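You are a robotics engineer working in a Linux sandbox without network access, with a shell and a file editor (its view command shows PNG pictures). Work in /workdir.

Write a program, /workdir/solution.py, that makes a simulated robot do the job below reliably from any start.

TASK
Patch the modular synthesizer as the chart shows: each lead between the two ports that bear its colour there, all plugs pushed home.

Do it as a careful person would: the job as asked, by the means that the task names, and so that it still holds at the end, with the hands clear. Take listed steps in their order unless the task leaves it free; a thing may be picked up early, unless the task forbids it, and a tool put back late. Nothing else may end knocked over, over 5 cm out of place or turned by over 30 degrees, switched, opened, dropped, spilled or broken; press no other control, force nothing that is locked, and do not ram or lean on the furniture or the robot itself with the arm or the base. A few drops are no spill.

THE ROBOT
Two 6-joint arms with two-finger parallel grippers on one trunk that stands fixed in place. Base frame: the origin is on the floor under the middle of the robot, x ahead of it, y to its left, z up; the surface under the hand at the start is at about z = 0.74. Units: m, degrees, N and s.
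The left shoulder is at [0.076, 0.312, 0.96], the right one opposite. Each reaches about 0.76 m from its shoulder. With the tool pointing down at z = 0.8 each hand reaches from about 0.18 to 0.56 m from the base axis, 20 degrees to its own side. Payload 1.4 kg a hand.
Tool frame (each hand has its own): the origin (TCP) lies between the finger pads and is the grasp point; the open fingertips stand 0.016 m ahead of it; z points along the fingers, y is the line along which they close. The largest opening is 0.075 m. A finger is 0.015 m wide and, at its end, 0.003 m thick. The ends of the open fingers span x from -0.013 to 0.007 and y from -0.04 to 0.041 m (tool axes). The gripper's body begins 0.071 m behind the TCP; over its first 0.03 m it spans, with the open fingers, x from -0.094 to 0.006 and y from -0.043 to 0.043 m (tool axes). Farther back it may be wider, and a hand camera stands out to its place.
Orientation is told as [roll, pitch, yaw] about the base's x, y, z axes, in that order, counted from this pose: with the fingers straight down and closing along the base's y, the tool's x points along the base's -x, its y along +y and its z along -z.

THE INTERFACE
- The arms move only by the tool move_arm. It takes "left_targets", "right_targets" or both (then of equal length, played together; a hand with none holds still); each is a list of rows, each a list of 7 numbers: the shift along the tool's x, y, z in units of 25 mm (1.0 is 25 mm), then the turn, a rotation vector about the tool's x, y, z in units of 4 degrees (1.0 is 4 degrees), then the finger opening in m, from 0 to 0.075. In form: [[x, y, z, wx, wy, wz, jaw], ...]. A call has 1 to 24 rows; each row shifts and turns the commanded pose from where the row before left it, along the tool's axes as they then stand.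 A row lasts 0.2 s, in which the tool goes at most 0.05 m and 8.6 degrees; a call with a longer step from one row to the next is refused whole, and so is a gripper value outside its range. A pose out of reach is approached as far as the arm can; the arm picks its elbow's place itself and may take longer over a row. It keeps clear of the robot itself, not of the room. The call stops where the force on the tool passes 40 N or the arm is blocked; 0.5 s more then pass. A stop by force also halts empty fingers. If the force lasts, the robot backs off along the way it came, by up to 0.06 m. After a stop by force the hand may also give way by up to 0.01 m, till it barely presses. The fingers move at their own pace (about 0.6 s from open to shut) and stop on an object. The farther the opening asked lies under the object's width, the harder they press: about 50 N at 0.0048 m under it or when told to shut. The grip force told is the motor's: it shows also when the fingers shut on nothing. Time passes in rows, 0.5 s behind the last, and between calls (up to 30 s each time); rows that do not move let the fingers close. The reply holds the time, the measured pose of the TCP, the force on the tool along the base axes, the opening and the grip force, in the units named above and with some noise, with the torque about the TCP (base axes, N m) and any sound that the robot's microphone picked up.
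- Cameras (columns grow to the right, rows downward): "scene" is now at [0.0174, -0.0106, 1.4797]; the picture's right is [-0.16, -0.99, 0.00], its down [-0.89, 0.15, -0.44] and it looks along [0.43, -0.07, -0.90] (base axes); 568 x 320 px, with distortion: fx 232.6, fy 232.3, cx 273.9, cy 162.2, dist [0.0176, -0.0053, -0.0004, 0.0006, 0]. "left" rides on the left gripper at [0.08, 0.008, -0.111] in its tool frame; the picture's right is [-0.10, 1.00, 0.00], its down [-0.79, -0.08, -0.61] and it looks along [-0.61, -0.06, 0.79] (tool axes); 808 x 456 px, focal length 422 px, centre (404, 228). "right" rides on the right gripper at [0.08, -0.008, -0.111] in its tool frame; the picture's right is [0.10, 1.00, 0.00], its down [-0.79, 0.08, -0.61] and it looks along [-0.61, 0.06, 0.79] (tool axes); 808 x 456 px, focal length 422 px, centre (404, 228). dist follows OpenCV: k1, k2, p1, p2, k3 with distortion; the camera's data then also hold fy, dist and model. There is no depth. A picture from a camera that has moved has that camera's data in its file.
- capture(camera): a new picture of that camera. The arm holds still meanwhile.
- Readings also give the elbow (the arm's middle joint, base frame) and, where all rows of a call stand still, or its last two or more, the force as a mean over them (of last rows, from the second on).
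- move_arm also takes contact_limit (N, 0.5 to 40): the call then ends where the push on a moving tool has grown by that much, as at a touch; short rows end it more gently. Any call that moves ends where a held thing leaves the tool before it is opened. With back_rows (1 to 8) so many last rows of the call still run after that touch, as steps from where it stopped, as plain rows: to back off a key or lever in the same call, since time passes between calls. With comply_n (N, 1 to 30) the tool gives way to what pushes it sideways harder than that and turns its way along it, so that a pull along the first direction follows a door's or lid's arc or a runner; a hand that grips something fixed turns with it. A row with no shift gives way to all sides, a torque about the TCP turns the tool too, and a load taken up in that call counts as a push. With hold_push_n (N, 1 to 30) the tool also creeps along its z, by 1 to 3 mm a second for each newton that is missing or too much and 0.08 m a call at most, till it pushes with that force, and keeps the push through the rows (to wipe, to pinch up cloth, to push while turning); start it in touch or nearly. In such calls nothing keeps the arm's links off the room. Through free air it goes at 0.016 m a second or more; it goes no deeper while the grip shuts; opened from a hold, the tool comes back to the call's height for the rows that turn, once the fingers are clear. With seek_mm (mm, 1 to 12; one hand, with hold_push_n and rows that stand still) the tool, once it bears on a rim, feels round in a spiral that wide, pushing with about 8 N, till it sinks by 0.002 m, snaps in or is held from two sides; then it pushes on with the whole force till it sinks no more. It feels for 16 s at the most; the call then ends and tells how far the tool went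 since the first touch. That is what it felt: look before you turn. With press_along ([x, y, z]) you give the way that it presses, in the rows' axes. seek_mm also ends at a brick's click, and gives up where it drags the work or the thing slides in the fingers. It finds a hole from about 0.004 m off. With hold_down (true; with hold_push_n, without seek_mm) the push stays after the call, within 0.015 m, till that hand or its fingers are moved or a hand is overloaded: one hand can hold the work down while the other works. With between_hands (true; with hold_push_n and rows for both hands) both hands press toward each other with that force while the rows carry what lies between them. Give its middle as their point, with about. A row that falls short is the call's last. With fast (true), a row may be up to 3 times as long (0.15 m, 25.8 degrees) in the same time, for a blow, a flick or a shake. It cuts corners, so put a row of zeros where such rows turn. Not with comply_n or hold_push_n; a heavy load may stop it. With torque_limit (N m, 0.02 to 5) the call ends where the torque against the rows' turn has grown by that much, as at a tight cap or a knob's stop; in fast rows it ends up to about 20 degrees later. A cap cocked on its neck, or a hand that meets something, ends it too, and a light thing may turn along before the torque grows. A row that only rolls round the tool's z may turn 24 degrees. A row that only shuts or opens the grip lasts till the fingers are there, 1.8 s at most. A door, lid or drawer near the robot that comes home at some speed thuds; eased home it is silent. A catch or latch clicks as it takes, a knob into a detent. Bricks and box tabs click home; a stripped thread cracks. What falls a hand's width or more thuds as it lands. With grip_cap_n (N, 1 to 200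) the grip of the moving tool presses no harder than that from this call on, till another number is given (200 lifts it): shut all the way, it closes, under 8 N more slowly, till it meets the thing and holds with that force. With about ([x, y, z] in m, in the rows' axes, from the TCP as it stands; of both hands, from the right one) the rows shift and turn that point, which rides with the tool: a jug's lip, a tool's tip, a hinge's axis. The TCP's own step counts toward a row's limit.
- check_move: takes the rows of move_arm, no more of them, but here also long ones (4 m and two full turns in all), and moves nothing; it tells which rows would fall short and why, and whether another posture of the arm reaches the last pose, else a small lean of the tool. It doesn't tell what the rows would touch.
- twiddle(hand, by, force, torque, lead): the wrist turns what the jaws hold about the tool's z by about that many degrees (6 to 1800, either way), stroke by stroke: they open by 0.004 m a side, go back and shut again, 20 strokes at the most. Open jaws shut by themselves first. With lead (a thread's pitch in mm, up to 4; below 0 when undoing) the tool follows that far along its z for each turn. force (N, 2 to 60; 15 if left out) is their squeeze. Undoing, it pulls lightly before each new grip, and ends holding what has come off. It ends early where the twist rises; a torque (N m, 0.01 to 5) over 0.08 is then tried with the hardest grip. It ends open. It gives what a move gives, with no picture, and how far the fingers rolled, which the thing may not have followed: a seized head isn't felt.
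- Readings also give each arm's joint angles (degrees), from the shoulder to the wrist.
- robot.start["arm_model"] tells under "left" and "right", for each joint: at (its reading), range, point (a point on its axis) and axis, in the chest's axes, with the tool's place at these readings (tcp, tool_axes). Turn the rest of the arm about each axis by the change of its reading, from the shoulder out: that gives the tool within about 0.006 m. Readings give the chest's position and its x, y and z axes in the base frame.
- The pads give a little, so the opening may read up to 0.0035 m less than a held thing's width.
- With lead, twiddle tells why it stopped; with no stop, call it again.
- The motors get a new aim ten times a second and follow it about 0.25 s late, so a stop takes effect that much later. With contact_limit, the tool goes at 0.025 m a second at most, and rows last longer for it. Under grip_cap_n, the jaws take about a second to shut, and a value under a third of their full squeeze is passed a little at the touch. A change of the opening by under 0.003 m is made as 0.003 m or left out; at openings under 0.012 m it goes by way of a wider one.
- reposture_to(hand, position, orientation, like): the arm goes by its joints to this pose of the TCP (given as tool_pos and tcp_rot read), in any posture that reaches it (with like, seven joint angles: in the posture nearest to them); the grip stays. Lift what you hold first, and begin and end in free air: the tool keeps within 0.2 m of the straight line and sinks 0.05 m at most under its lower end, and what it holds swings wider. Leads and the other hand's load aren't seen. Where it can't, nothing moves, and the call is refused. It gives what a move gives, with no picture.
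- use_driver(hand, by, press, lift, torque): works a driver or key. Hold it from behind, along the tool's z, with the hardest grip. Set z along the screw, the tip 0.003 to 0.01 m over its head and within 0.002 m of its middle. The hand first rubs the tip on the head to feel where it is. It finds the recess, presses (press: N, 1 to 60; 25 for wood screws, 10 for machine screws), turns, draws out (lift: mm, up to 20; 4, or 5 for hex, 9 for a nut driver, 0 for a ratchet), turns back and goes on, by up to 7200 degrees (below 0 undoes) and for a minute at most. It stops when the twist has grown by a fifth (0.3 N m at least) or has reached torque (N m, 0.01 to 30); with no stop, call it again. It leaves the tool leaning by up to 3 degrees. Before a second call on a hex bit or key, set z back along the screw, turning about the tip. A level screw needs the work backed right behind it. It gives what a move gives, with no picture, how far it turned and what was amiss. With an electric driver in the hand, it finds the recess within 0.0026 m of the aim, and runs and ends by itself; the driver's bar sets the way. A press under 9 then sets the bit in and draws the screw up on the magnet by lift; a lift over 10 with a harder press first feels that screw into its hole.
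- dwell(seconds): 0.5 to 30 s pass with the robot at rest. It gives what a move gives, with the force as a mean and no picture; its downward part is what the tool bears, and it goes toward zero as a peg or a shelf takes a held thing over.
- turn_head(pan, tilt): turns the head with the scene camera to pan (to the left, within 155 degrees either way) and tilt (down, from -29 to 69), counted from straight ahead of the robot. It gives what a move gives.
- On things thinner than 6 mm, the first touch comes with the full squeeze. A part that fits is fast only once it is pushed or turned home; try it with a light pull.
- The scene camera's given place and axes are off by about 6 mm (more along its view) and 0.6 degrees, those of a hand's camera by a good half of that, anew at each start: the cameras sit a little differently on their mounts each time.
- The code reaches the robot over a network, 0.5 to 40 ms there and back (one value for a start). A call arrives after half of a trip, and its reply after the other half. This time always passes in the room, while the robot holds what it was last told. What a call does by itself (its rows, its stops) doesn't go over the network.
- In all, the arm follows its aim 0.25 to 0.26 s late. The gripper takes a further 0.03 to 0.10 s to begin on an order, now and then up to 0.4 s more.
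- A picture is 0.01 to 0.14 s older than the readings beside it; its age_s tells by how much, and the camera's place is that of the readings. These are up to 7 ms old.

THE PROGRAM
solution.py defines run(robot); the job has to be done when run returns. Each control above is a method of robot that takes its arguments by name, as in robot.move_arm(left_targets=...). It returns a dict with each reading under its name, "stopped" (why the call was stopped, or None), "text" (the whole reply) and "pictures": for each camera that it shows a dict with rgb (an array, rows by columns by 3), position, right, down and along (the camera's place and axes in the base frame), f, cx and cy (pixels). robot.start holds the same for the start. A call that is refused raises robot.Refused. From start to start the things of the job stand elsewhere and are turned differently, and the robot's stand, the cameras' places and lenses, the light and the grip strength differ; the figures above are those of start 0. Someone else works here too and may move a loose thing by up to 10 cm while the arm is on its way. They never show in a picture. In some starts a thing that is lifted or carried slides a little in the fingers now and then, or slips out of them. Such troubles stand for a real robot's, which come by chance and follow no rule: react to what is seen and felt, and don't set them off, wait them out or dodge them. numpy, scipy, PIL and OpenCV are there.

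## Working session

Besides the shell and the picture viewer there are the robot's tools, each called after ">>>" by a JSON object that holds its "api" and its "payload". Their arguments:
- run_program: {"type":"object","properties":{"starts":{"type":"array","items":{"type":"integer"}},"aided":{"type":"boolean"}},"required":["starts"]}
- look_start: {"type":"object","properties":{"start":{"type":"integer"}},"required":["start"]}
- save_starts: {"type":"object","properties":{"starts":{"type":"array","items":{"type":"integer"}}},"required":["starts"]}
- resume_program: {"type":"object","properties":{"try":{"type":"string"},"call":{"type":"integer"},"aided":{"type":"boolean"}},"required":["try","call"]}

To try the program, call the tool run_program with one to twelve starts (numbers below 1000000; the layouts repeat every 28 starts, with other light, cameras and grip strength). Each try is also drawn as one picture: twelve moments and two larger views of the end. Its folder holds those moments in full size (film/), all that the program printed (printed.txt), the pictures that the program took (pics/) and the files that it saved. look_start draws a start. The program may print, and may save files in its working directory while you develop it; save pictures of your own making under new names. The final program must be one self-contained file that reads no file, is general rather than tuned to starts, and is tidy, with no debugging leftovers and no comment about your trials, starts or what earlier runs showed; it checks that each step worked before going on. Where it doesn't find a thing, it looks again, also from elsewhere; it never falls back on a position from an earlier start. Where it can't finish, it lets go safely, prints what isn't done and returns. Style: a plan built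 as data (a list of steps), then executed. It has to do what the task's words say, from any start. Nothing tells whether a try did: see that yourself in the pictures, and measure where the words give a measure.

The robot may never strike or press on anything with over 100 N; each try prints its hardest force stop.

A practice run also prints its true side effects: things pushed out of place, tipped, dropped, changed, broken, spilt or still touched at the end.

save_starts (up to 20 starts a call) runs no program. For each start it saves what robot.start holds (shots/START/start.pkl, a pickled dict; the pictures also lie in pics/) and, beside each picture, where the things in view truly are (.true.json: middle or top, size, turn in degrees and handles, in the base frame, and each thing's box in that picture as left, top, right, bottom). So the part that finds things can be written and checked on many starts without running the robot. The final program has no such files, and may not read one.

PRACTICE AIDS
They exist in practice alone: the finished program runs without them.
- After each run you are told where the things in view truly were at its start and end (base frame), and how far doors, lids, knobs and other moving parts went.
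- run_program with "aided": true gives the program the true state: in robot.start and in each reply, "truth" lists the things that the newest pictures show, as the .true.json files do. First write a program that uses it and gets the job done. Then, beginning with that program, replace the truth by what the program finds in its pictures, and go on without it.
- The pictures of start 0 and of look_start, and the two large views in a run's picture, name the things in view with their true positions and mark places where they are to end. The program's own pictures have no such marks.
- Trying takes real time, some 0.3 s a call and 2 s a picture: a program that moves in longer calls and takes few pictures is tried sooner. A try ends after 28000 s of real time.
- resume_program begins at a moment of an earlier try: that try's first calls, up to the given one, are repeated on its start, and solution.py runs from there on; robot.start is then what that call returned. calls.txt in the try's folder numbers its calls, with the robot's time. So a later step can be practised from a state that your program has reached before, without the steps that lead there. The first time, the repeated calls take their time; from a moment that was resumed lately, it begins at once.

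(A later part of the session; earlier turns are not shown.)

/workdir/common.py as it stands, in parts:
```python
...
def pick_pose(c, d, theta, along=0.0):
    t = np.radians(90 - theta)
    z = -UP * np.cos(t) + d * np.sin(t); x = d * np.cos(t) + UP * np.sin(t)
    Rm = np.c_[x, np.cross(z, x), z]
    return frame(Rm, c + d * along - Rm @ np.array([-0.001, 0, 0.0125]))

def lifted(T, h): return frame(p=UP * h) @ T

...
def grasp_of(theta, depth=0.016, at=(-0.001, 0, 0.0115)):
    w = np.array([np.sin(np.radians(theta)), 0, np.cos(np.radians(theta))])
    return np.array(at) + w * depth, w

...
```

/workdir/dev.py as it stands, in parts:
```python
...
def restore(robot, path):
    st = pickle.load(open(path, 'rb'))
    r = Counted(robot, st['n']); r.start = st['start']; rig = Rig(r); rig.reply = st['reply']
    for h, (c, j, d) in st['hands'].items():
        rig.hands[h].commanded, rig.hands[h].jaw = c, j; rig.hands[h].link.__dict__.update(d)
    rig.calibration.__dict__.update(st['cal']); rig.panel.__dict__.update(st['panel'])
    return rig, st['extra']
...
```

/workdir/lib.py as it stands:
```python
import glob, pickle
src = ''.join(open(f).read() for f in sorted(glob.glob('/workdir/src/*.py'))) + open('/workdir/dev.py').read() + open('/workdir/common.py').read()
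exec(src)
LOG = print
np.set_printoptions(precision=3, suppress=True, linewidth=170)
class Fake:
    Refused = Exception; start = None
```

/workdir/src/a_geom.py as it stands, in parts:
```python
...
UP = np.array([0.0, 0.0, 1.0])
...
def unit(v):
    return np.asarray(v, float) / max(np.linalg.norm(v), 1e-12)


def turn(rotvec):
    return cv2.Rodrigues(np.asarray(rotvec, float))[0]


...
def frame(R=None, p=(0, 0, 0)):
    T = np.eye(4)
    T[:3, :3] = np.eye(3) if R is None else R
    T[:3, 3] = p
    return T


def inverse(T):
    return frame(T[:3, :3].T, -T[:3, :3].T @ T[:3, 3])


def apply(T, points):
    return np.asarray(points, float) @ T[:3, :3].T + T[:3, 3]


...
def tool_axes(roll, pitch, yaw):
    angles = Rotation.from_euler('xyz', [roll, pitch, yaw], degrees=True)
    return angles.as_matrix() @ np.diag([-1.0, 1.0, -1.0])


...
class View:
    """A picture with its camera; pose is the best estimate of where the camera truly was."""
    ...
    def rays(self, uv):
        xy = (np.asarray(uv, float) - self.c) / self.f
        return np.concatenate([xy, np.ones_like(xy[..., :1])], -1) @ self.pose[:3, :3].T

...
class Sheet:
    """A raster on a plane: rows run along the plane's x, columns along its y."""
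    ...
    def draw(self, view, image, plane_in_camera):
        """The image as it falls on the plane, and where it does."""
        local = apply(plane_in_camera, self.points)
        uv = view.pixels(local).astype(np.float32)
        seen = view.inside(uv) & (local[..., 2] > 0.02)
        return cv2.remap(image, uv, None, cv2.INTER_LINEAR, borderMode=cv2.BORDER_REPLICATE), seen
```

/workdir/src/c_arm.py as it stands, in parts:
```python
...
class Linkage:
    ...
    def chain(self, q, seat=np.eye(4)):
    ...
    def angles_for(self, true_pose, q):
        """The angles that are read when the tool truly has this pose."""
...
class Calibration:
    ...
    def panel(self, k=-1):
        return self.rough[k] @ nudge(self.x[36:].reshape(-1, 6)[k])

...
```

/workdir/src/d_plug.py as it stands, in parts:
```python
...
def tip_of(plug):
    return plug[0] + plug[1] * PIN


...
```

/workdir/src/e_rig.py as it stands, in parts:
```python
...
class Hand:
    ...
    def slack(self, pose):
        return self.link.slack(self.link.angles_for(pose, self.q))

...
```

>>> {"api": "run_program", "payload": {"starts": [0,2,5,8,11,15,17,25]}}

```text
start 0: the program ran to its end; ended at 45 s after 34 calls; force stops 0; side effects: none; picture: runs/024_start0/film.png
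truly, at the start (base frame, m): red patch lead middle [0.325, 0.353, 0.751]; red plug middle [0.306, 0.256, 0.754], turned 31.0 degrees; red plug middle [0.344, 0.256, 0.754], turned 89.0 degrees; orange patch lead middle [0.398, 0.353, 0.751]; orange plug middle [0.378, 0.256, 0.754], turned 38.0 degrees; orange plug middle [0.416, 0.256, 0.754], turned 161.0 degrees; yellow patch lead middle [0.36, -0.352, 0.751]; yellow plug middle [0.34, -0.256, 0.754], turned 92.0 degrees; yellow plug middle [0.378, -0.256, 0.754], turned 144.0 degrees; green patch lead middle [0.43, -0.352, 0.751]; green plug middle [0.41, -0.255, 0.754], turned 165.0 degrees; green plug middle [0.448, -0.255, 0.754], turned 21.0 degrees; blue patch lead middle [0.254, 0.353, 0.751]; blue plug middle [0.234, 0.256, 0.754], turned 37.0 degrees; blue plug middle [0.272, 0.256, 0.754], turned 50.0 degrees; purple patch lead middle [0.22, -0.353, 0.751]
truly, at the end (base frame, m): red patch lead middle [0.325, 0.353, 0.751]; red plug middle [0.306, 0.256, 0.754], turned 31.0 degrees; red plug middle [0.344, 0.256, 0.754], turned 89.0 degrees; orange patch lead middle [0.398, 0.353, 0.751]; orange plug middle [0.378, 0.256, 0.754], turned 38.0 degrees; orange plug middle [0.416, 0.256, 0.754], turned 161.0 degrees; yellow patch lead middle [0.36, -0.352, 0.751]; yellow plug middle [0.34, -0.256, 0.754], turned 92.0 degrees; yellow plug middle [0.378, -0.256, 0.754], turned 144.0 degrees; green patch lead middle [0.43, -0.352, 0.751]; green plug middle [0.41, -0.255, 0.754], turned 165.0 degrees; green plug middle [0.448, -0.255, 0.754], turned 21.0 degrees; blue patch lead middle [0.254, 0.353, 0.751]; blue plug middle [0.234, 0.256, 0.754], turned 37.0 degrees; blue plug middle [0.272, 0.256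, 0.754], turned 50.0 degrees; purple patch lead middle [0.22, -0.353, 0.751]

start 2: the program ran to its end; ended at 49 s after 34 calls; force stops 0; side effects: none; picture: runs/024_start2/film.png
truly, at the start (base frame, m): red patch lead middle [0.383, 0.348, 0.751]; red plug middle [0.345, 0.258, 0.754], turned 19.0 degrees; red plug middle [0.382, 0.25, 0.754], turned 78.0 degrees; orange patch lead middle [0.455, 0.334, 0.751]; orange plug middle [0.416, 0.243, 0.754], turned 26.0 degrees; orange plug middle [0.453, 0.235, 0.754], turned 149.0 degrees; yellow patch lead middle [0.389, -0.452, 0.751]; yellow plug middle [0.382, -0.354, 0.754], turned 85.0 degrees; yellow plug middle [0.42, -0.358, 0.754], turned 136.0 degrees; green patch lead middle [0.458, -0.461, 0.751]; green plug middle [0.451, -0.362, 0.754], turned 157.0 degrees; green plug middle [0.489, -0.367, 0.754], turned 14.0 degrees; blue patch lead middle [0.314, 0.364, 0.751]; blue plug middle [0.275, 0.273, 0.754], turned 26.0 degrees; blue plug middle [0.312, 0.265, 0.754], turned 38.0 degrees; purple patch lead middle [0.25, -0.435, 0.751]
truly, at the end (base frame, m): red patch lead middle [0.383, 0.348, 0.751]; red plug middle [0.345, 0.258, 0.754], turned 19.0 degrees; red plug middle [0.382, 0.25, 0.754], turned 78.0 degrees; orange patch lead middle [0.455, 0.334, 0.751]; orange plug middle [0.416, 0.243, 0.754], turned 26.0 degrees; orange plug middle [0.453, 0.235, 0.754], turned 149.0 degrees; yellow patch lead middle [0.389, -0.452, 0.751]; yellow plug middle [0.382, -0.354, 0.754], turned 85.0 degrees; yellow plug middle [0.42, -0.358, 0.754], turned 136.0 degrees; green patch lead middle [0.458, -0.461, 0.751]; green plug middle [0.451, -0.362, 0.754], turned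 157.0 degrees; green plug middle [0.489, -0.367, 0.754], turned 14.0 degrees; blue patch lead middle [0.314, 0.364, 0.751]; blue plug middle [0.275, 0.273, 0.754], turned 26.0 degrees; blue plug middle [0.312, 0.265, 0.754], turned 38.0 degrees; purple patch lead middle [0.25, -0.435, 0.751]

start 5: the program ran to its end; ended at 46 s after 34 calls; force stops 0; side effects: none; picture: runs/024_start5/film.png
truly, at the start (base frame, m): red patch lead middle [0.375, 0.355, 0.751]; red plug middle [0.349, 0.26, 0.754], turned 27.0 degrees; red plug middle [0.387, 0.257, 0.754], turned 85.0 degrees; orange patch lead middle [0.448, 0.349, 0.751]; orange plug middle [0.421, 0.254, 0.754], turned 34.0 degrees; orange plug middle [0.459, 0.251, 0.754], turned 157.0 degrees; yellow patch lead middle [0.399, -0.413, 0.751]; yellow plug middle [0.374, -0.318, 0.754], turned 95.0 degrees; yellow plug middle [0.412, -0.315, 0.754], turned 147.0 degrees; green patch lead middle [0.469, -0.409, 0.751]; green plug middle [0.444, -0.313, 0.754], turned 168.0 degrees; green plug middle [0.482, -0.311, 0.754], turned 25.0 degrees; blue patch lead middle [0.304, 0.361, 0.751]; blue plug middle [0.278, 0.265, 0.754], turned 33.0 degrees; blue plug middle [0.315, 0.263, 0.754], turned 45.0 degrees; purple patch lead middle [0.26, -0.422, 0.751]
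truly, at the end (base frame, m): red patch lead middle [0.375, 0.355, 0.751]; red plug middle [0.349, 0.26, 0.754], turned 27.0 degrees; red plug middle [0.387, 0.257, 0.754], turned 85.0 degrees; orange patch lead middle [0.448, 0.349, 0.751]; orange plug middle [0.421, 0.254, 0.754], turned 34.0 degrees; orange plug middle [0.459, 0.251, 0.754], turned 157.0 degrees; yellow patch lead middle [0.399, -0.413, 0.751]; yellow plug middle [0.374, -0.318, 0.754], turned 95.0 degrees; yellow plug middle [0.412, -0.315, 0.754], turned 147.0 degrees; green patch lead middle [0.469, -0.409, 0.751]; green plug middle [0.444, -0.313, 0.754], turned 168.0 degrees; green plug middle [0.482, -0.311, 0.754], turned 25.0 degrees; blue patch lead middle [0.304, 0.361, 0.751]; blue plug middle [0.278, 0.265, 0.754], turned 33.0 degrees; blue plug middle [0.315, 0.263, 0.754], turned 45.0 degrees; purple patch lead middle [0.26, -0.422, 0.751]

start 8: the program ran to its end; ended at 48 s after 34 calls; force stops 0; side effects: none; picture: runs/024_start8/film.png
truly, at the start (base frame, m): red patch lead middle [0.36, 0.347, 0.751]; red plug middle [0.346, 0.249, 0.754], turned 34.0 degrees; red plug middle [0.384, 0.251, 0.754], turned 92.0 degrees; orange patch lead middle [0.433, 0.35, 0.751]; orange plug middle [0.418, 0.253, 0.754], turned 41.0 degrees; orange plug middle [0.456, 0.254, 0.754], turned 164.0 degrees; yellow patch lead middle [0.39, -0.416, 0.751]; yellow plug middle [0.368, -0.32, 0.754], turned 94.0 degrees; yellow plug middle [0.406, -0.319, 0.754], turned 145.0 degrees; green patch lead middle [0.46, -0.414, 0.751]; green plug middle [0.438, -0.318, 0.754], turned 166.0 degrees; green plug middle [0.476, -0.316, 0.754], turned 23.0 degrees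; blue patch lead middle [0.289, 0.344, 0.751]; blue plug middle [0.274, 0.246, 0.754], turned 40.0 degrees; blue plug middle [0.312, 0.248, 0.754], turned 52.0 degrees; purple patch lead middle [0.25, -0.42, 0.751]
truly, at the end (base frame, m): red patch lead middle [0.36, 0.347, 0.751]; red plug middle [0.346, 0.249, 0.754], turned 34.0 degrees; red plug middle [0.384, 0.251, 0.754], turned 92.0 degrees; orange patch lead middle [0.433, 0.35, 0.751]; orange plug middle [0.418, 0.253, 0.754], turned 41.0 degrees; orange plug middle [0.456, 0.254, 0.754], turned 164.0 degrees; yellow patch lead middle [0.39, -0.416, 0.751]; yellow plug middle [0.368, -0.32, 0.754], turned 94.0 degrees; yellow plug middle [0.406, -0.319, 0.754], turned 145.0 degrees; green patch lead middle [0.46, -0.414, 0.751]; green plug middle [0.438, -0.318, 0.754], turned 166.0 degrees; green plug middle [0.476, -0.316, 0.754], turned 23.0 degrees; blue patch lead middle [0.289, 0.344, 0.751]; blue plug middle [0.274, 0.246, 0.754], turned 40.0 degrees; blue plug middle [0.312, 0.248, 0.754], turned 52.0 degrees; purple patch lead middle [0.25, -0.42, 0.751]

start 11: the program ran to its end; ended at 45 s after 34 calls; force stops 0; side effects: none; picture: runs/024_start11/film.png
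truly, at the start (base frame, m): red patch lead middle [0.383, 0.328, 0.751]; red plug middle [0.355, 0.234, 0.754], turned 25.0 degrees; red plug middle [0.392, 0.23, 0.754], turned 83.0 degrees; orange patch lead middle [0.456, 0.32, 0.751]; orange plug middle [0.426, 0.226, 0.754], turned 32.0 degrees; orange plug middle [0.464, 0.222, 0.754], turned 155.0 degrees; yellow patch lead middle [0.407, -0.427, 0.751]; yellow plug middle [0.377, -0.333, 0.754], turned 98.0 degrees; yellow plug middle [0.415, -0.329, 0.754], turned 150.0 degrees; green patch lead middle [0.477, -0.419, 0.751]; green plug middle [0.447, -0.325, 0.754], turned 171.0 degrees; green plug middle [0.485, -0.321, 0.754], turned 28.0 degrees; blue patch lead middle [0.313, 0.336, 0.751]; blue plug middle [0.283, 0.241, 0.754], turned 32.0 degrees; blue plug middle [0.321, 0.237, 0.754], turned 44.0 degrees; purple patch lead middle [0.268, -0.443, 0.751]
truly, at the end (base frame, m): red patch lead middle [0.383, 0.328, 0.751]; red plug middle [0.355, 0.234, 0.754], turned 25.0 degrees; red plug middle [0.392, 0.23, 0.754], turned 83.0 degrees; orange patch lead middle [0.456, 0.32, 0.751]; orange plug middle [0.426, 0.226, 0.754], turned 32.0 degrees; orange plug middle [0.464, 0.222, 0.754], turned 155.0 degrees; yellow patch lead middle [0.407, -0.427, 0.751]; yellow plug middle [0.377, -0.333, 0.754], turned 98.0 degrees; yellow plug middle [0.415, -0.329, 0.754], turned 150.0 degrees; green patch lead middle [0.477, -0.419, 0.751]; green plug middle [0.447, -0.325, 0.754], turned 171.0 degrees; green plug middle [0.485, -0.321, 0.754], turned 28.0 degrees; blue patch lead middle [0.313, 0.336, 0.751]; blue plug middle [0.283, 0.241, 0.754], turned 32.0 degrees; blue plug middle [0.321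, 0.237, 0.754], turned 44.0 degrees; purple patch lead middle [0.268, -0.443, 0.751]

start 15: the program ran to its end; ended at 47 s after 34 calls; force stops 0; side effects: none; picture: runs/024_start15/film.png
truly, at the start (base frame, m): red patch lead middle [0.315, 0.354, 0.751]; red plug middle [0.296, 0.258, 0.754], turned 31.0 degrees; red plug middle [0.334, 0.258, 0.754], turned 90.0 degrees; orange patch lead middle [0.387, 0.355, 0.751]; orange plug middle [0.368, 0.258, 0.754], turned 38.0 degrees; orange plug middle [0.406, 0.258, 0.754], turned 161.0 degrees; yellow patch lead middle [0.342, -0.362, 0.751]; yellow plug middle [0.33, -0.265, 0.754], turned 88.0 degrees; yellow plug middle [0.368, -0.267, 0.754], turned 139.0 degrees; green patch lead middle [0.412, -0.367, 0.751]; green plug middle [0.4, -0.269, 0.754], turned 160.0 degrees; green plug middle [0.438, -0.272, 0.754], turned 17.0 degrees; blue patch lead middle [0.243, 0.355, 0.751]; blue plug middle [0.224, 0.258, 0.754], turned 38.0 degrees; blue plug middle [0.262, 0.258, 0.754], turned 50.0 degrees; purple patch lead middle [0.203, -0.353, 0.751]
truly, at the end (base frame, m): red patch lead middle [0.315, 0.354, 0.751]; red plug middle [0.296, 0.258, 0.754], turned 31.0 degrees; red plug middle [0.334, 0.258, 0.754], turned 90.0 degrees; orange patch lead middle [0.387, 0.355, 0.751]; orange plug middle [0.368, 0.258, 0.754], turned 38.0 degrees; orange plug middle [0.406, 0.258, 0.754], turned 161.0 degrees; yellow patch lead middle [0.342, -0.362, 0.751]; yellow plug middle [0.33, -0.265, 0.754], turned 88.0 degrees; yellow plug middle [0.368, -0.267, 0.754], turned 139.0 degrees; green patch lead middle [0.412, -0.367, 0.751]; green plug middle [0.4, -0.269, 0.754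], turned 160.0 degrees; green plug middle [0.438, -0.272, 0.754], turned 17.0 degrees; blue patch lead middle [0.243, 0.355, 0.751]; blue plug middle [0.224, 0.258, 0.754], turned 38.0 degrees; blue plug middle [0.262, 0.258, 0.754], turned 50.0 degrees; purple patch lead middle [0.203, -0.353, 0.751]

start 17: the program ran to its end; ended at 48 s after 34 calls; force stops 0; side effects: none; picture: runs/024_start17/film.png
truly, at the start (base frame, m): red patch lead middle [0.315, 0.354, 0.751]; red plug middle [0.296, 0.258, 0.754], turned 31.0 degrees; red plug middle [0.334, 0.258, 0.754], turned 90.0 degrees; orange patch lead middle [0.387, 0.355, 0.751]; orange plug middle [0.368, 0.258, 0.754], turned 38.0 degrees; orange plug middle [0.406, 0.258, 0.754], turned 161.0 degrees; yellow patch lead middle [0.333, -0.365, 0.751]; yellow plug middle [0.322, -0.268, 0.754], turned 87.0 degrees; yellow plug middle [0.36, -0.271, 0.754], turned 139.0 degrees; green patch lead middle [0.403, -0.371, 0.751]; green plug middle [0.392, -0.273, 0.754], turned 160.0 degrees; green plug middle [0.43, -0.276, 0.754], turned 17.0 degrees; blue patch lead middle [0.243, 0.355, 0.751]; blue plug middle [0.224, 0.258, 0.754], turned 38.0 degrees; blue plug middle [0.262, 0.258, 0.754], turned 50.0 degrees; purple patch lead middle [0.194, -0.355, 0.751]
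truly, at the end (base frame, m): red patch lead middle [0.315, 0.354, 0.751]; red plug middle [0.296, 0.258, 0.754], turned 31.0 degrees; red plug middle [0.334, 0.258, 0.754], turned 90.0 degrees; orange patch lead middle [0.387, 0.355, 0.751]; orange plug middle [0.368, 0.258, 0.754], turned 38.0 degrees; orange plug middle [0.406, 0.258, 0.754], turned 161.0 degrees; yellow patch lead middle [0.333, -0.365, 0.751]; yellow plug middle [0.322, -0.268, 0.754], turned 87.0 degrees; yellow plug middle [0.36, -0.271, 0.754], turned 139.0 degrees; green patch lead middle [0.403, -0.371, 0.751]; green plug middle [0.392, -0.273, 0.754], turned 160.0 degrees; green plug middle [0.43, -0.276, 0.754], turned 17.0 degrees; blue patch lead middle [0.243, 0.355, 0.751]; blue plug middle [0.224, 0.258, 0.754], turned 38.0 degrees; blue plug middle [0.262, 0.258, 0.754], turned 50.0 degrees; purple patch lead middle [0.194, -0.355, 0.751]

start 25: the program ran to its end; ended at 47 s after 34 calls; force stops 0; side effects: none; picture: runs/024_start25/film.png
truly, at the start (base frame, m): red patch lead middle [0.365, 0.304, 0.751]; red plug middle [0.346, 0.208, 0.754], turned 31.0 degrees; red plug middle [0.384, 0.208, 0.754], turned 90.0 degrees; orange patch lead middle [0.437, 0.305, 0.751]; orange plug middle [0.418, 0.208, 0.754], turned 38.0 degrees; orange plug middle [0.456, 0.208, 0.754], turned 161.0 degrees; yellow patch lead middle [0.381, -0.44, 0.751]; yellow plug middle [0.367, -0.342, 0.754], turned 88.0 degrees; yellow plug middle [0.405, -0.345, 0.754], turned 140.0 degrees; green patch lead middle [0.45, -0.444, 0.751]; green plug middle [0.437, -0.346, 0.754], turned 161.0 degrees; green plug middle [0.475, -0.349, 0.754], turned 18.0 degrees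; blue patch lead middle [0.293, 0.305, 0.751]; blue plug middle [0.274, 0.208, 0.754], turned 38.0 degrees; blue plug middle [0.312, 0.208, 0.754], turned 50.0 degrees; purple patch lead middle [0.241, -0.432, 0.751]
truly, at the end (base frame, m): red patch lead middle [0.365, 0.304, 0.751]; red plug middle [0.346, 0.208, 0.754], turned 31.0 degrees; red plug middle [0.384, 0.208, 0.754], turned 90.0 degrees; orange patch lead middle [0.437, 0.305, 0.751]; orange plug middle [0.418, 0.208, 0.754], turned 38.0 degrees; orange plug middle [0.456, 0.208, 0.754], turned 161.0 degrees; yellow patch lead middle [0.381, -0.44, 0.751]; yellow plug middle [0.367, -0.342, 0.754], turned 88.0 degrees; yellow plug middle [0.405, -0.345, 0.754], turned 140.0 degrees; green patch lead middle [0.45, -0.444, 0.751]; green plug middle [0.437, -0.346, 0.754], turned 161.0 degrees; green plug middle [0.475, -0.349, 0.754], turned 18.0 degrees; blue patch lead middle [0.293, 0.305, 0.751]; blue plug middle [0.274, 0.208, 0.754], turned 38.0 degrees; blue plug middle [0.312, 0.208, 0.754], turned 50.0 degrees; purple patch lead middle [0.241, -0.432, 0.751]
```

```bash
cd /workdir && python3 - <<'EOF'
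import pickle,cv2,numpy as np
ims=[]
for s in (0,2,5,8,11,15,17,25):
    ims.append([cv2.resize(pickle.load(open(f'runs/024_start{s}/{n}.pkl','rb'))[0],(533,301),interpolation=cv2.INTER_AREA) for n in ('chart0','chart1','trayright')])
cv2.imwrite('view/a.png',np.vstack([np.hstack(r) for r in ims[:6]])[...,::-1])
EOF
```

```text
(no output)
```

View /workdir/view/a.png

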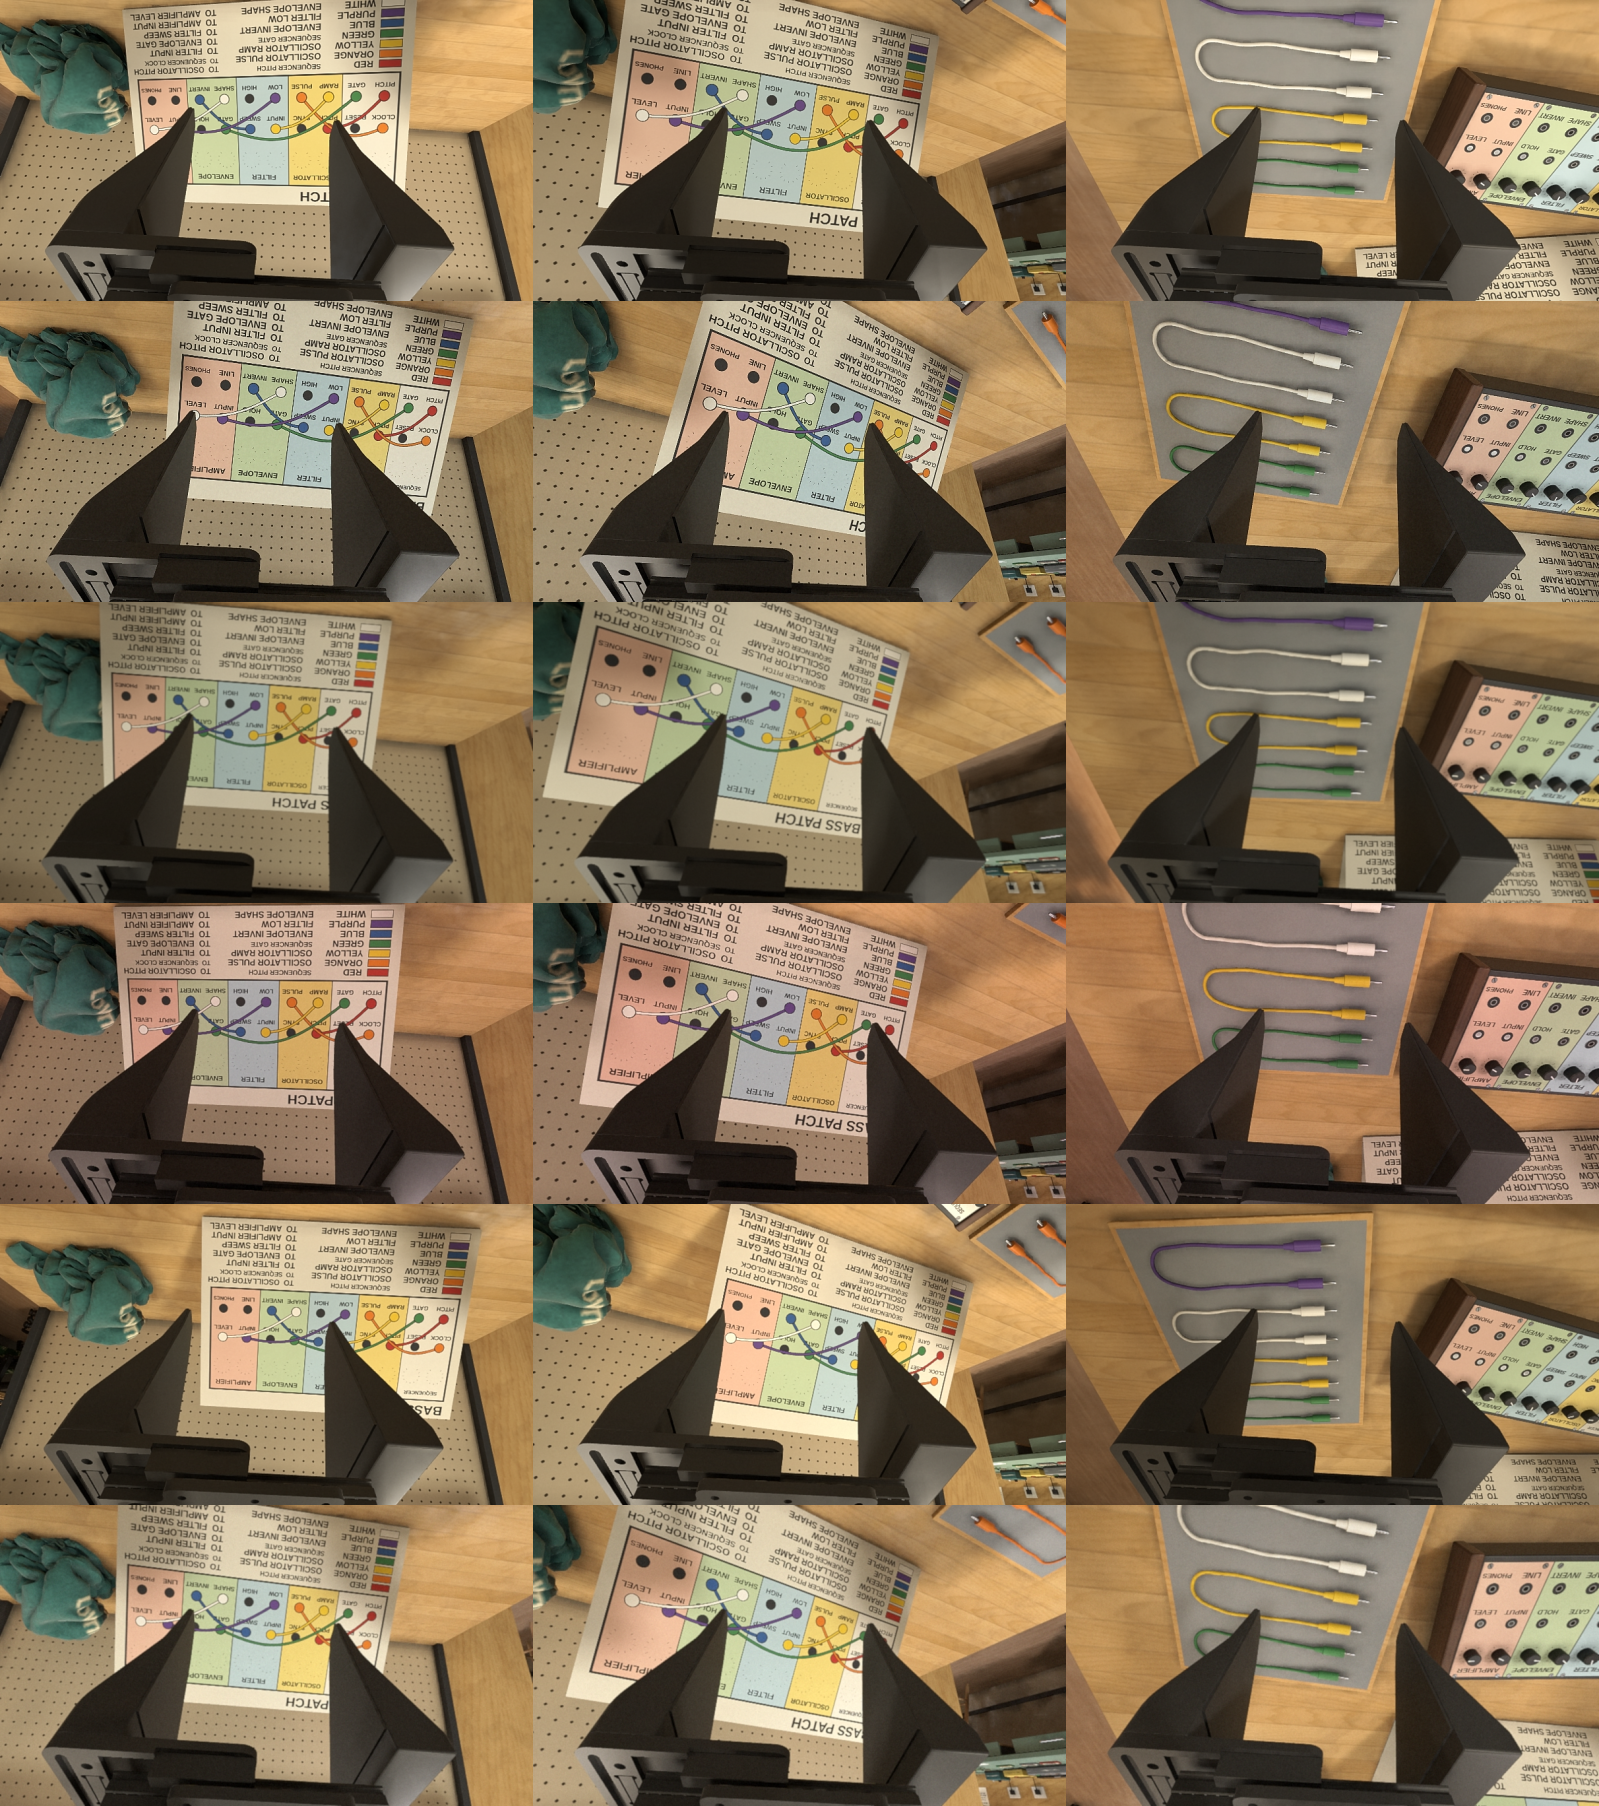

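```bash
cd /workdir && cat >> lib.py <<'EOF'
def load_view(path):
    rgb, pose, f, c, dist = pickle.load(open(path, 'rb'))[:5]
    d = dict(rgb=rgb, right=pose[:3, 0], down=pose[:3, 1], along=pose[:3, 2], position=pose[:3, 3], f=f[0], fy=f[1], cx=c[0] + .5, cy=c[1] + .5)
    if dist is not None: d['dist'] = dist
    return View(d)
EOF
cat > t17.py <<'EOF'
from lib import *
out=[]
for s in (0,2,5,8,11,15,17,25):
    a,b=(load_view(f'runs/024_start{s}/chart{k}.pkl') for k in (0,1))
    rig,_=restore(Fake(),f'runs/024_start{s}/ck_survey.pkl'); P=rig.calibration.panel()
    sift=cv2.SIFT_create(); (ka,da),(kb,db)=(sift.detectAndCompute(v.gray.astype(np.uint8),None) for v in (a,b))
    m=[x for x,y in cv2.BFMatcher().knnMatch(da,db,k=2) if x.distance<0.75*y.distance]
    pa=np.float32([ka[x.queryIdx].pt for x in m]); pb=np.float32([kb[x.trainIdx].pt for x in m])
    k=np.linalg.norm(pa-pb,axis=1)>8; pa,pb=pa[k],pb[k]
    H,inl=cv2.findHomography(pa,pb,cv2.RANSAC,1.5); pa,pb=pa[inl[:,0]>0],pb[inl[:,0]>0]
    X=[]
    for u,w in zip(a.rays(pa),b.rays(pb)):
        t=np.linalg.lstsq(np.c_[u,-w],b.pose[:3,3]-a.pose[:3,3],rcond=None)[0]; X.append(a.pose[:3,3]+u*t[0])
    X=np.array(X); c=X.mean(0); n=np.linalg.svd(X-c)[2][2]; n*=np.sign(n[2])
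    ey=unit(np.cross(n,UP)); ey*=np.sign(ey[1]); ex=np.cross(ey,n)
    foot=c-ex*(c[2]-0.74)/ex[2]
    print(s,len(X),'lean from horizontal',np.degrees(np.arcsin(ex[2])).round(1),'yaw',np.degrees(np.arctan2(-ey[0],ey[1])).round(1),'foot',foot,'in panel',apply(inverse(P),foot),'panel',P[:2,3],np.degrees(np.arctan2(P[1,0],P[0,0])).round(1))
    if s in (11,2):
        sh=Sheet(-0.02,0.32,-0.24,0.24,0.0005); im=sh.draw(a,a.rgb,inverse(a.pose)@frame(np.c_[ex,ey,n],foot))[0]; out.append(im[::-1,::-1])
cv2.imwrite('view/a.png',np.hstack(out)[...,::-1])
EOF
python3 t17.py
```

```text
0 210 lean from horizontal 59.9 yaw 12.2 foot [0.514 0.036 0.74 ] in panel [ 0.194  0.049 -0.048] panel [0.317 0.004] -4.9
2 205 lean from horizontal 59.4 yaw -3.1 foot [0.555 0.026 0.74 ] in panel [ 0.182  0.092 -0.048] panel [ 0.366 -0.05 ] -5.0
5 365 lean from horizontal 60.2 yaw 2.4 foot [ 0.547 -0.036  0.74 ] in panel [ 0.222  0.044 -0.048] panel [ 0.322 -0.066] -3.6
8 251 lean from horizontal 59.6 yaw 8.6 foot [ 0.572 -0.021  0.74 ] in panel [ 0.212  0.037 -0.048] panel [ 0.36  -0.058] 0.0
11 263 lean from horizontal 59.7 yaw 5.7 foot [0.559 0.021 0.74 ] in panel [ 0.215  0.097 -0.048] panel [ 0.33  -0.036] -10.2
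15 321 lean from horizontal 60.6 yaw -1.1 foot [0.505 0.076 0.74 ] in panel [ 0.229  0.057 -0.048] panel [ 0.283 -0.004] 6.0
17 301 lean from horizontal 59.4 yaw 0.6 foot [0.534 0.049 0.74 ] in panel [ 0.249  0.02  -0.048] panel [ 0.289 -0.001] 7.1
25 249 lean from horizontal 60.2 yaw -0.3 foot [0.547 0.034 0.74 ] in panel [ 0.221  0.064 -0.048] panel [ 0.33  -0.043] 3.6
```

View /workdir/view/a.png

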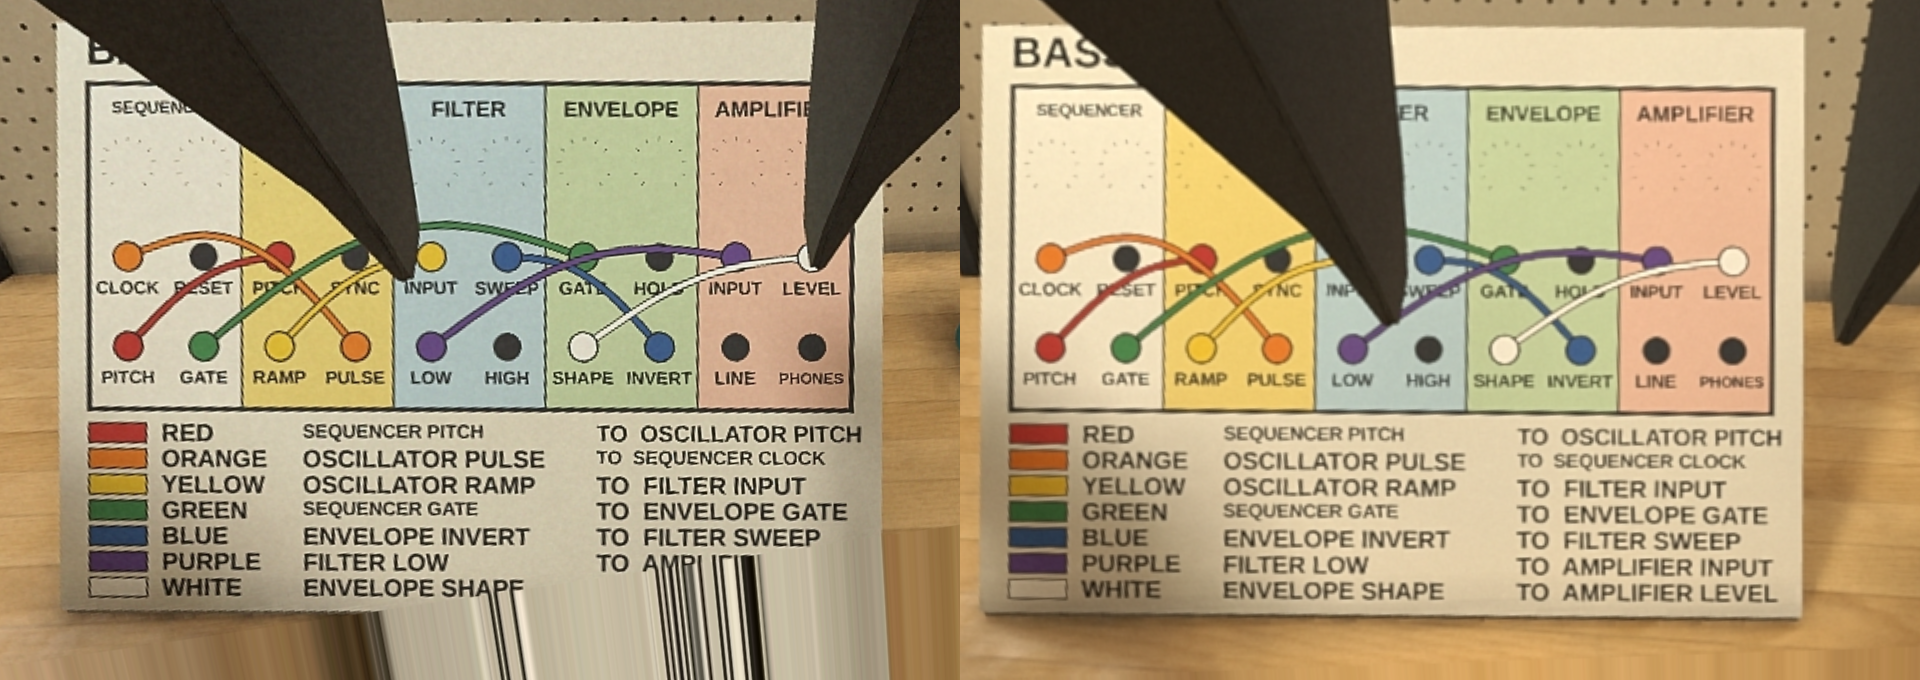

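```bash
cd /workdir && cat > t17.py <<'EOF'
from lib import *
rig,_=restore(Fake(),'runs/024_start0/ck_survey.pkl'); L,R=rig.hands['left'],rig.hands['right']
tool,piv,ax=L.link.chain(L.q); print(apply(inverse(tool),piv)); print(piv); print(np.linalg.norm(np.diff(piv,axis=0),axis=1))
Ps=pickle.load(open('panels.pkl','rb')); print(type(Ps))
Ps=list(Ps.values()) if isinstance(Ps,dict) else Ps
Ps=[p if np.shape(p)==(4,4) else p[1] for p in Ps]
h=grasp_of(57)
for tilt in (12,20):
  for skew in (0,15):
    out=[]
    for P in Ps:
        best=-99
        for yc in (-0.06,-0.03,0,0.03,0.06):
            s=[]
            for H in (L,R):
                axes=P[:3,:3]@tool_axes(0,-tilt,-skew*H.side)
                T=frame(axes,apply(P,(0.12,yc+0.075*H.side,-0.018))-axes@tip_of(h)); s+= [H.slack(T),H.slack(lifted(T,0.1))]
            best=max(best,min(s))
        out.append(round(best))
    print(tilt,skew,out)
for H in (L,R):
  for roll in (-90,90):
    T=frame(tool_axes(0,-60,-30*H.side)@turn(UP*np.radians(roll*H.side)),(0.35,0.16*H.side,1.23)); print(roll,H.slack(T),np.degrees(H.link.angles_for(T,H.q)),-T[:3,:3]@h[1], -T[:3,:3]@grasp_of(20)[1])
  T=pick_pose(np.array([0.35,0.26*H.side,0.755]),np.array([0,-H.side,0.]),57); print([ (round(H.slack(lifted(T,z)))) for z in (0,.1,.2,.3,.4)],np.degrees(H.link.angles_for(T,H.q)))
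EOF
python3 t17.py
```

```text
[[ 0.226 -0.054  0.066]
 [ 0.205 -0.049  0.027]
 [ 0.204 -0.046 -0.237]
 [-0.044  0.001 -0.24 ]
 [-0.083  0.007 -0.166]
 [-0.044 -0.    -0.131]]
[[0.06  0.3   0.919]
 [0.08  0.304 0.96 ]
 [0.069 0.302 1.224]
 [0.317 0.348 1.238]
 [0.359 0.356 1.166]
 [0.322 0.349 1.129]]
[0.046 0.264 0.252 0.084 0.053]
<class 'list'>
12 0 [23, 10, 18, 16, 21, 23, 22, 19, 16, 5, 15, 20, 16, 19, 16, 32, -90, 29, 10, 19, 26, 10, 24, 19, 12, 22, 11, 9]
12 15 [23, 10, 19, 16, 22, 23, 23, 20, 16, 5, 16, 20, 16, 20, 17, 33, -90, 30, 10, 20, 27, 10, 24, 20, 13, 22, 12, 9]
20 0 [37, 31, 35, 32, 35, 36, 35, 33, 32, 30, 32, 35, 32, 35, 32, 41, 29, 39, 30, 34, 39, 30, 37, 34, 30, 35, 32, 30]
20 15 [39, 33, 37, 35, 38, 38, 38, 36, 35, 31, 35, 37, 35, 38, 35, 45, 32, 43, 34, 36, 41, 33, 39, 36, 33, 38, 34, 32]
-90 37.1900690855435 [  8.407 -21.383  89.43   50.81   70.636  79.756] [0.011 0.962 0.272] [-0.534  0.703  0.47 ]
90 31.98888810072052 [ 35.442 -24.387  91.158  49.923  93.876 -86.011] [-0.828 -0.49   0.272] [-0.876  0.111  0.47 ]
[49, 40, 18, -5, -90] [-16.907  38.941 122.844  27.345  59.116  69.483]
-90 35.070097790065624 [  6.989 -20.697  89.622  52.93   68.964  78.967] [ 0.011 -0.962  0.272] [-0.534 -0.703  0.47 ]
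90 30.928464292400026 [ 33.607 -23.565  91.498  52.026  91.861 -87.072] [-0.828  0.49   0.272] [-0.876 -0.111  0.47 ]
[49, 37, 15, -7, -90] [-19.073  39.448 122.113  30.207  56.718  68.946]
```

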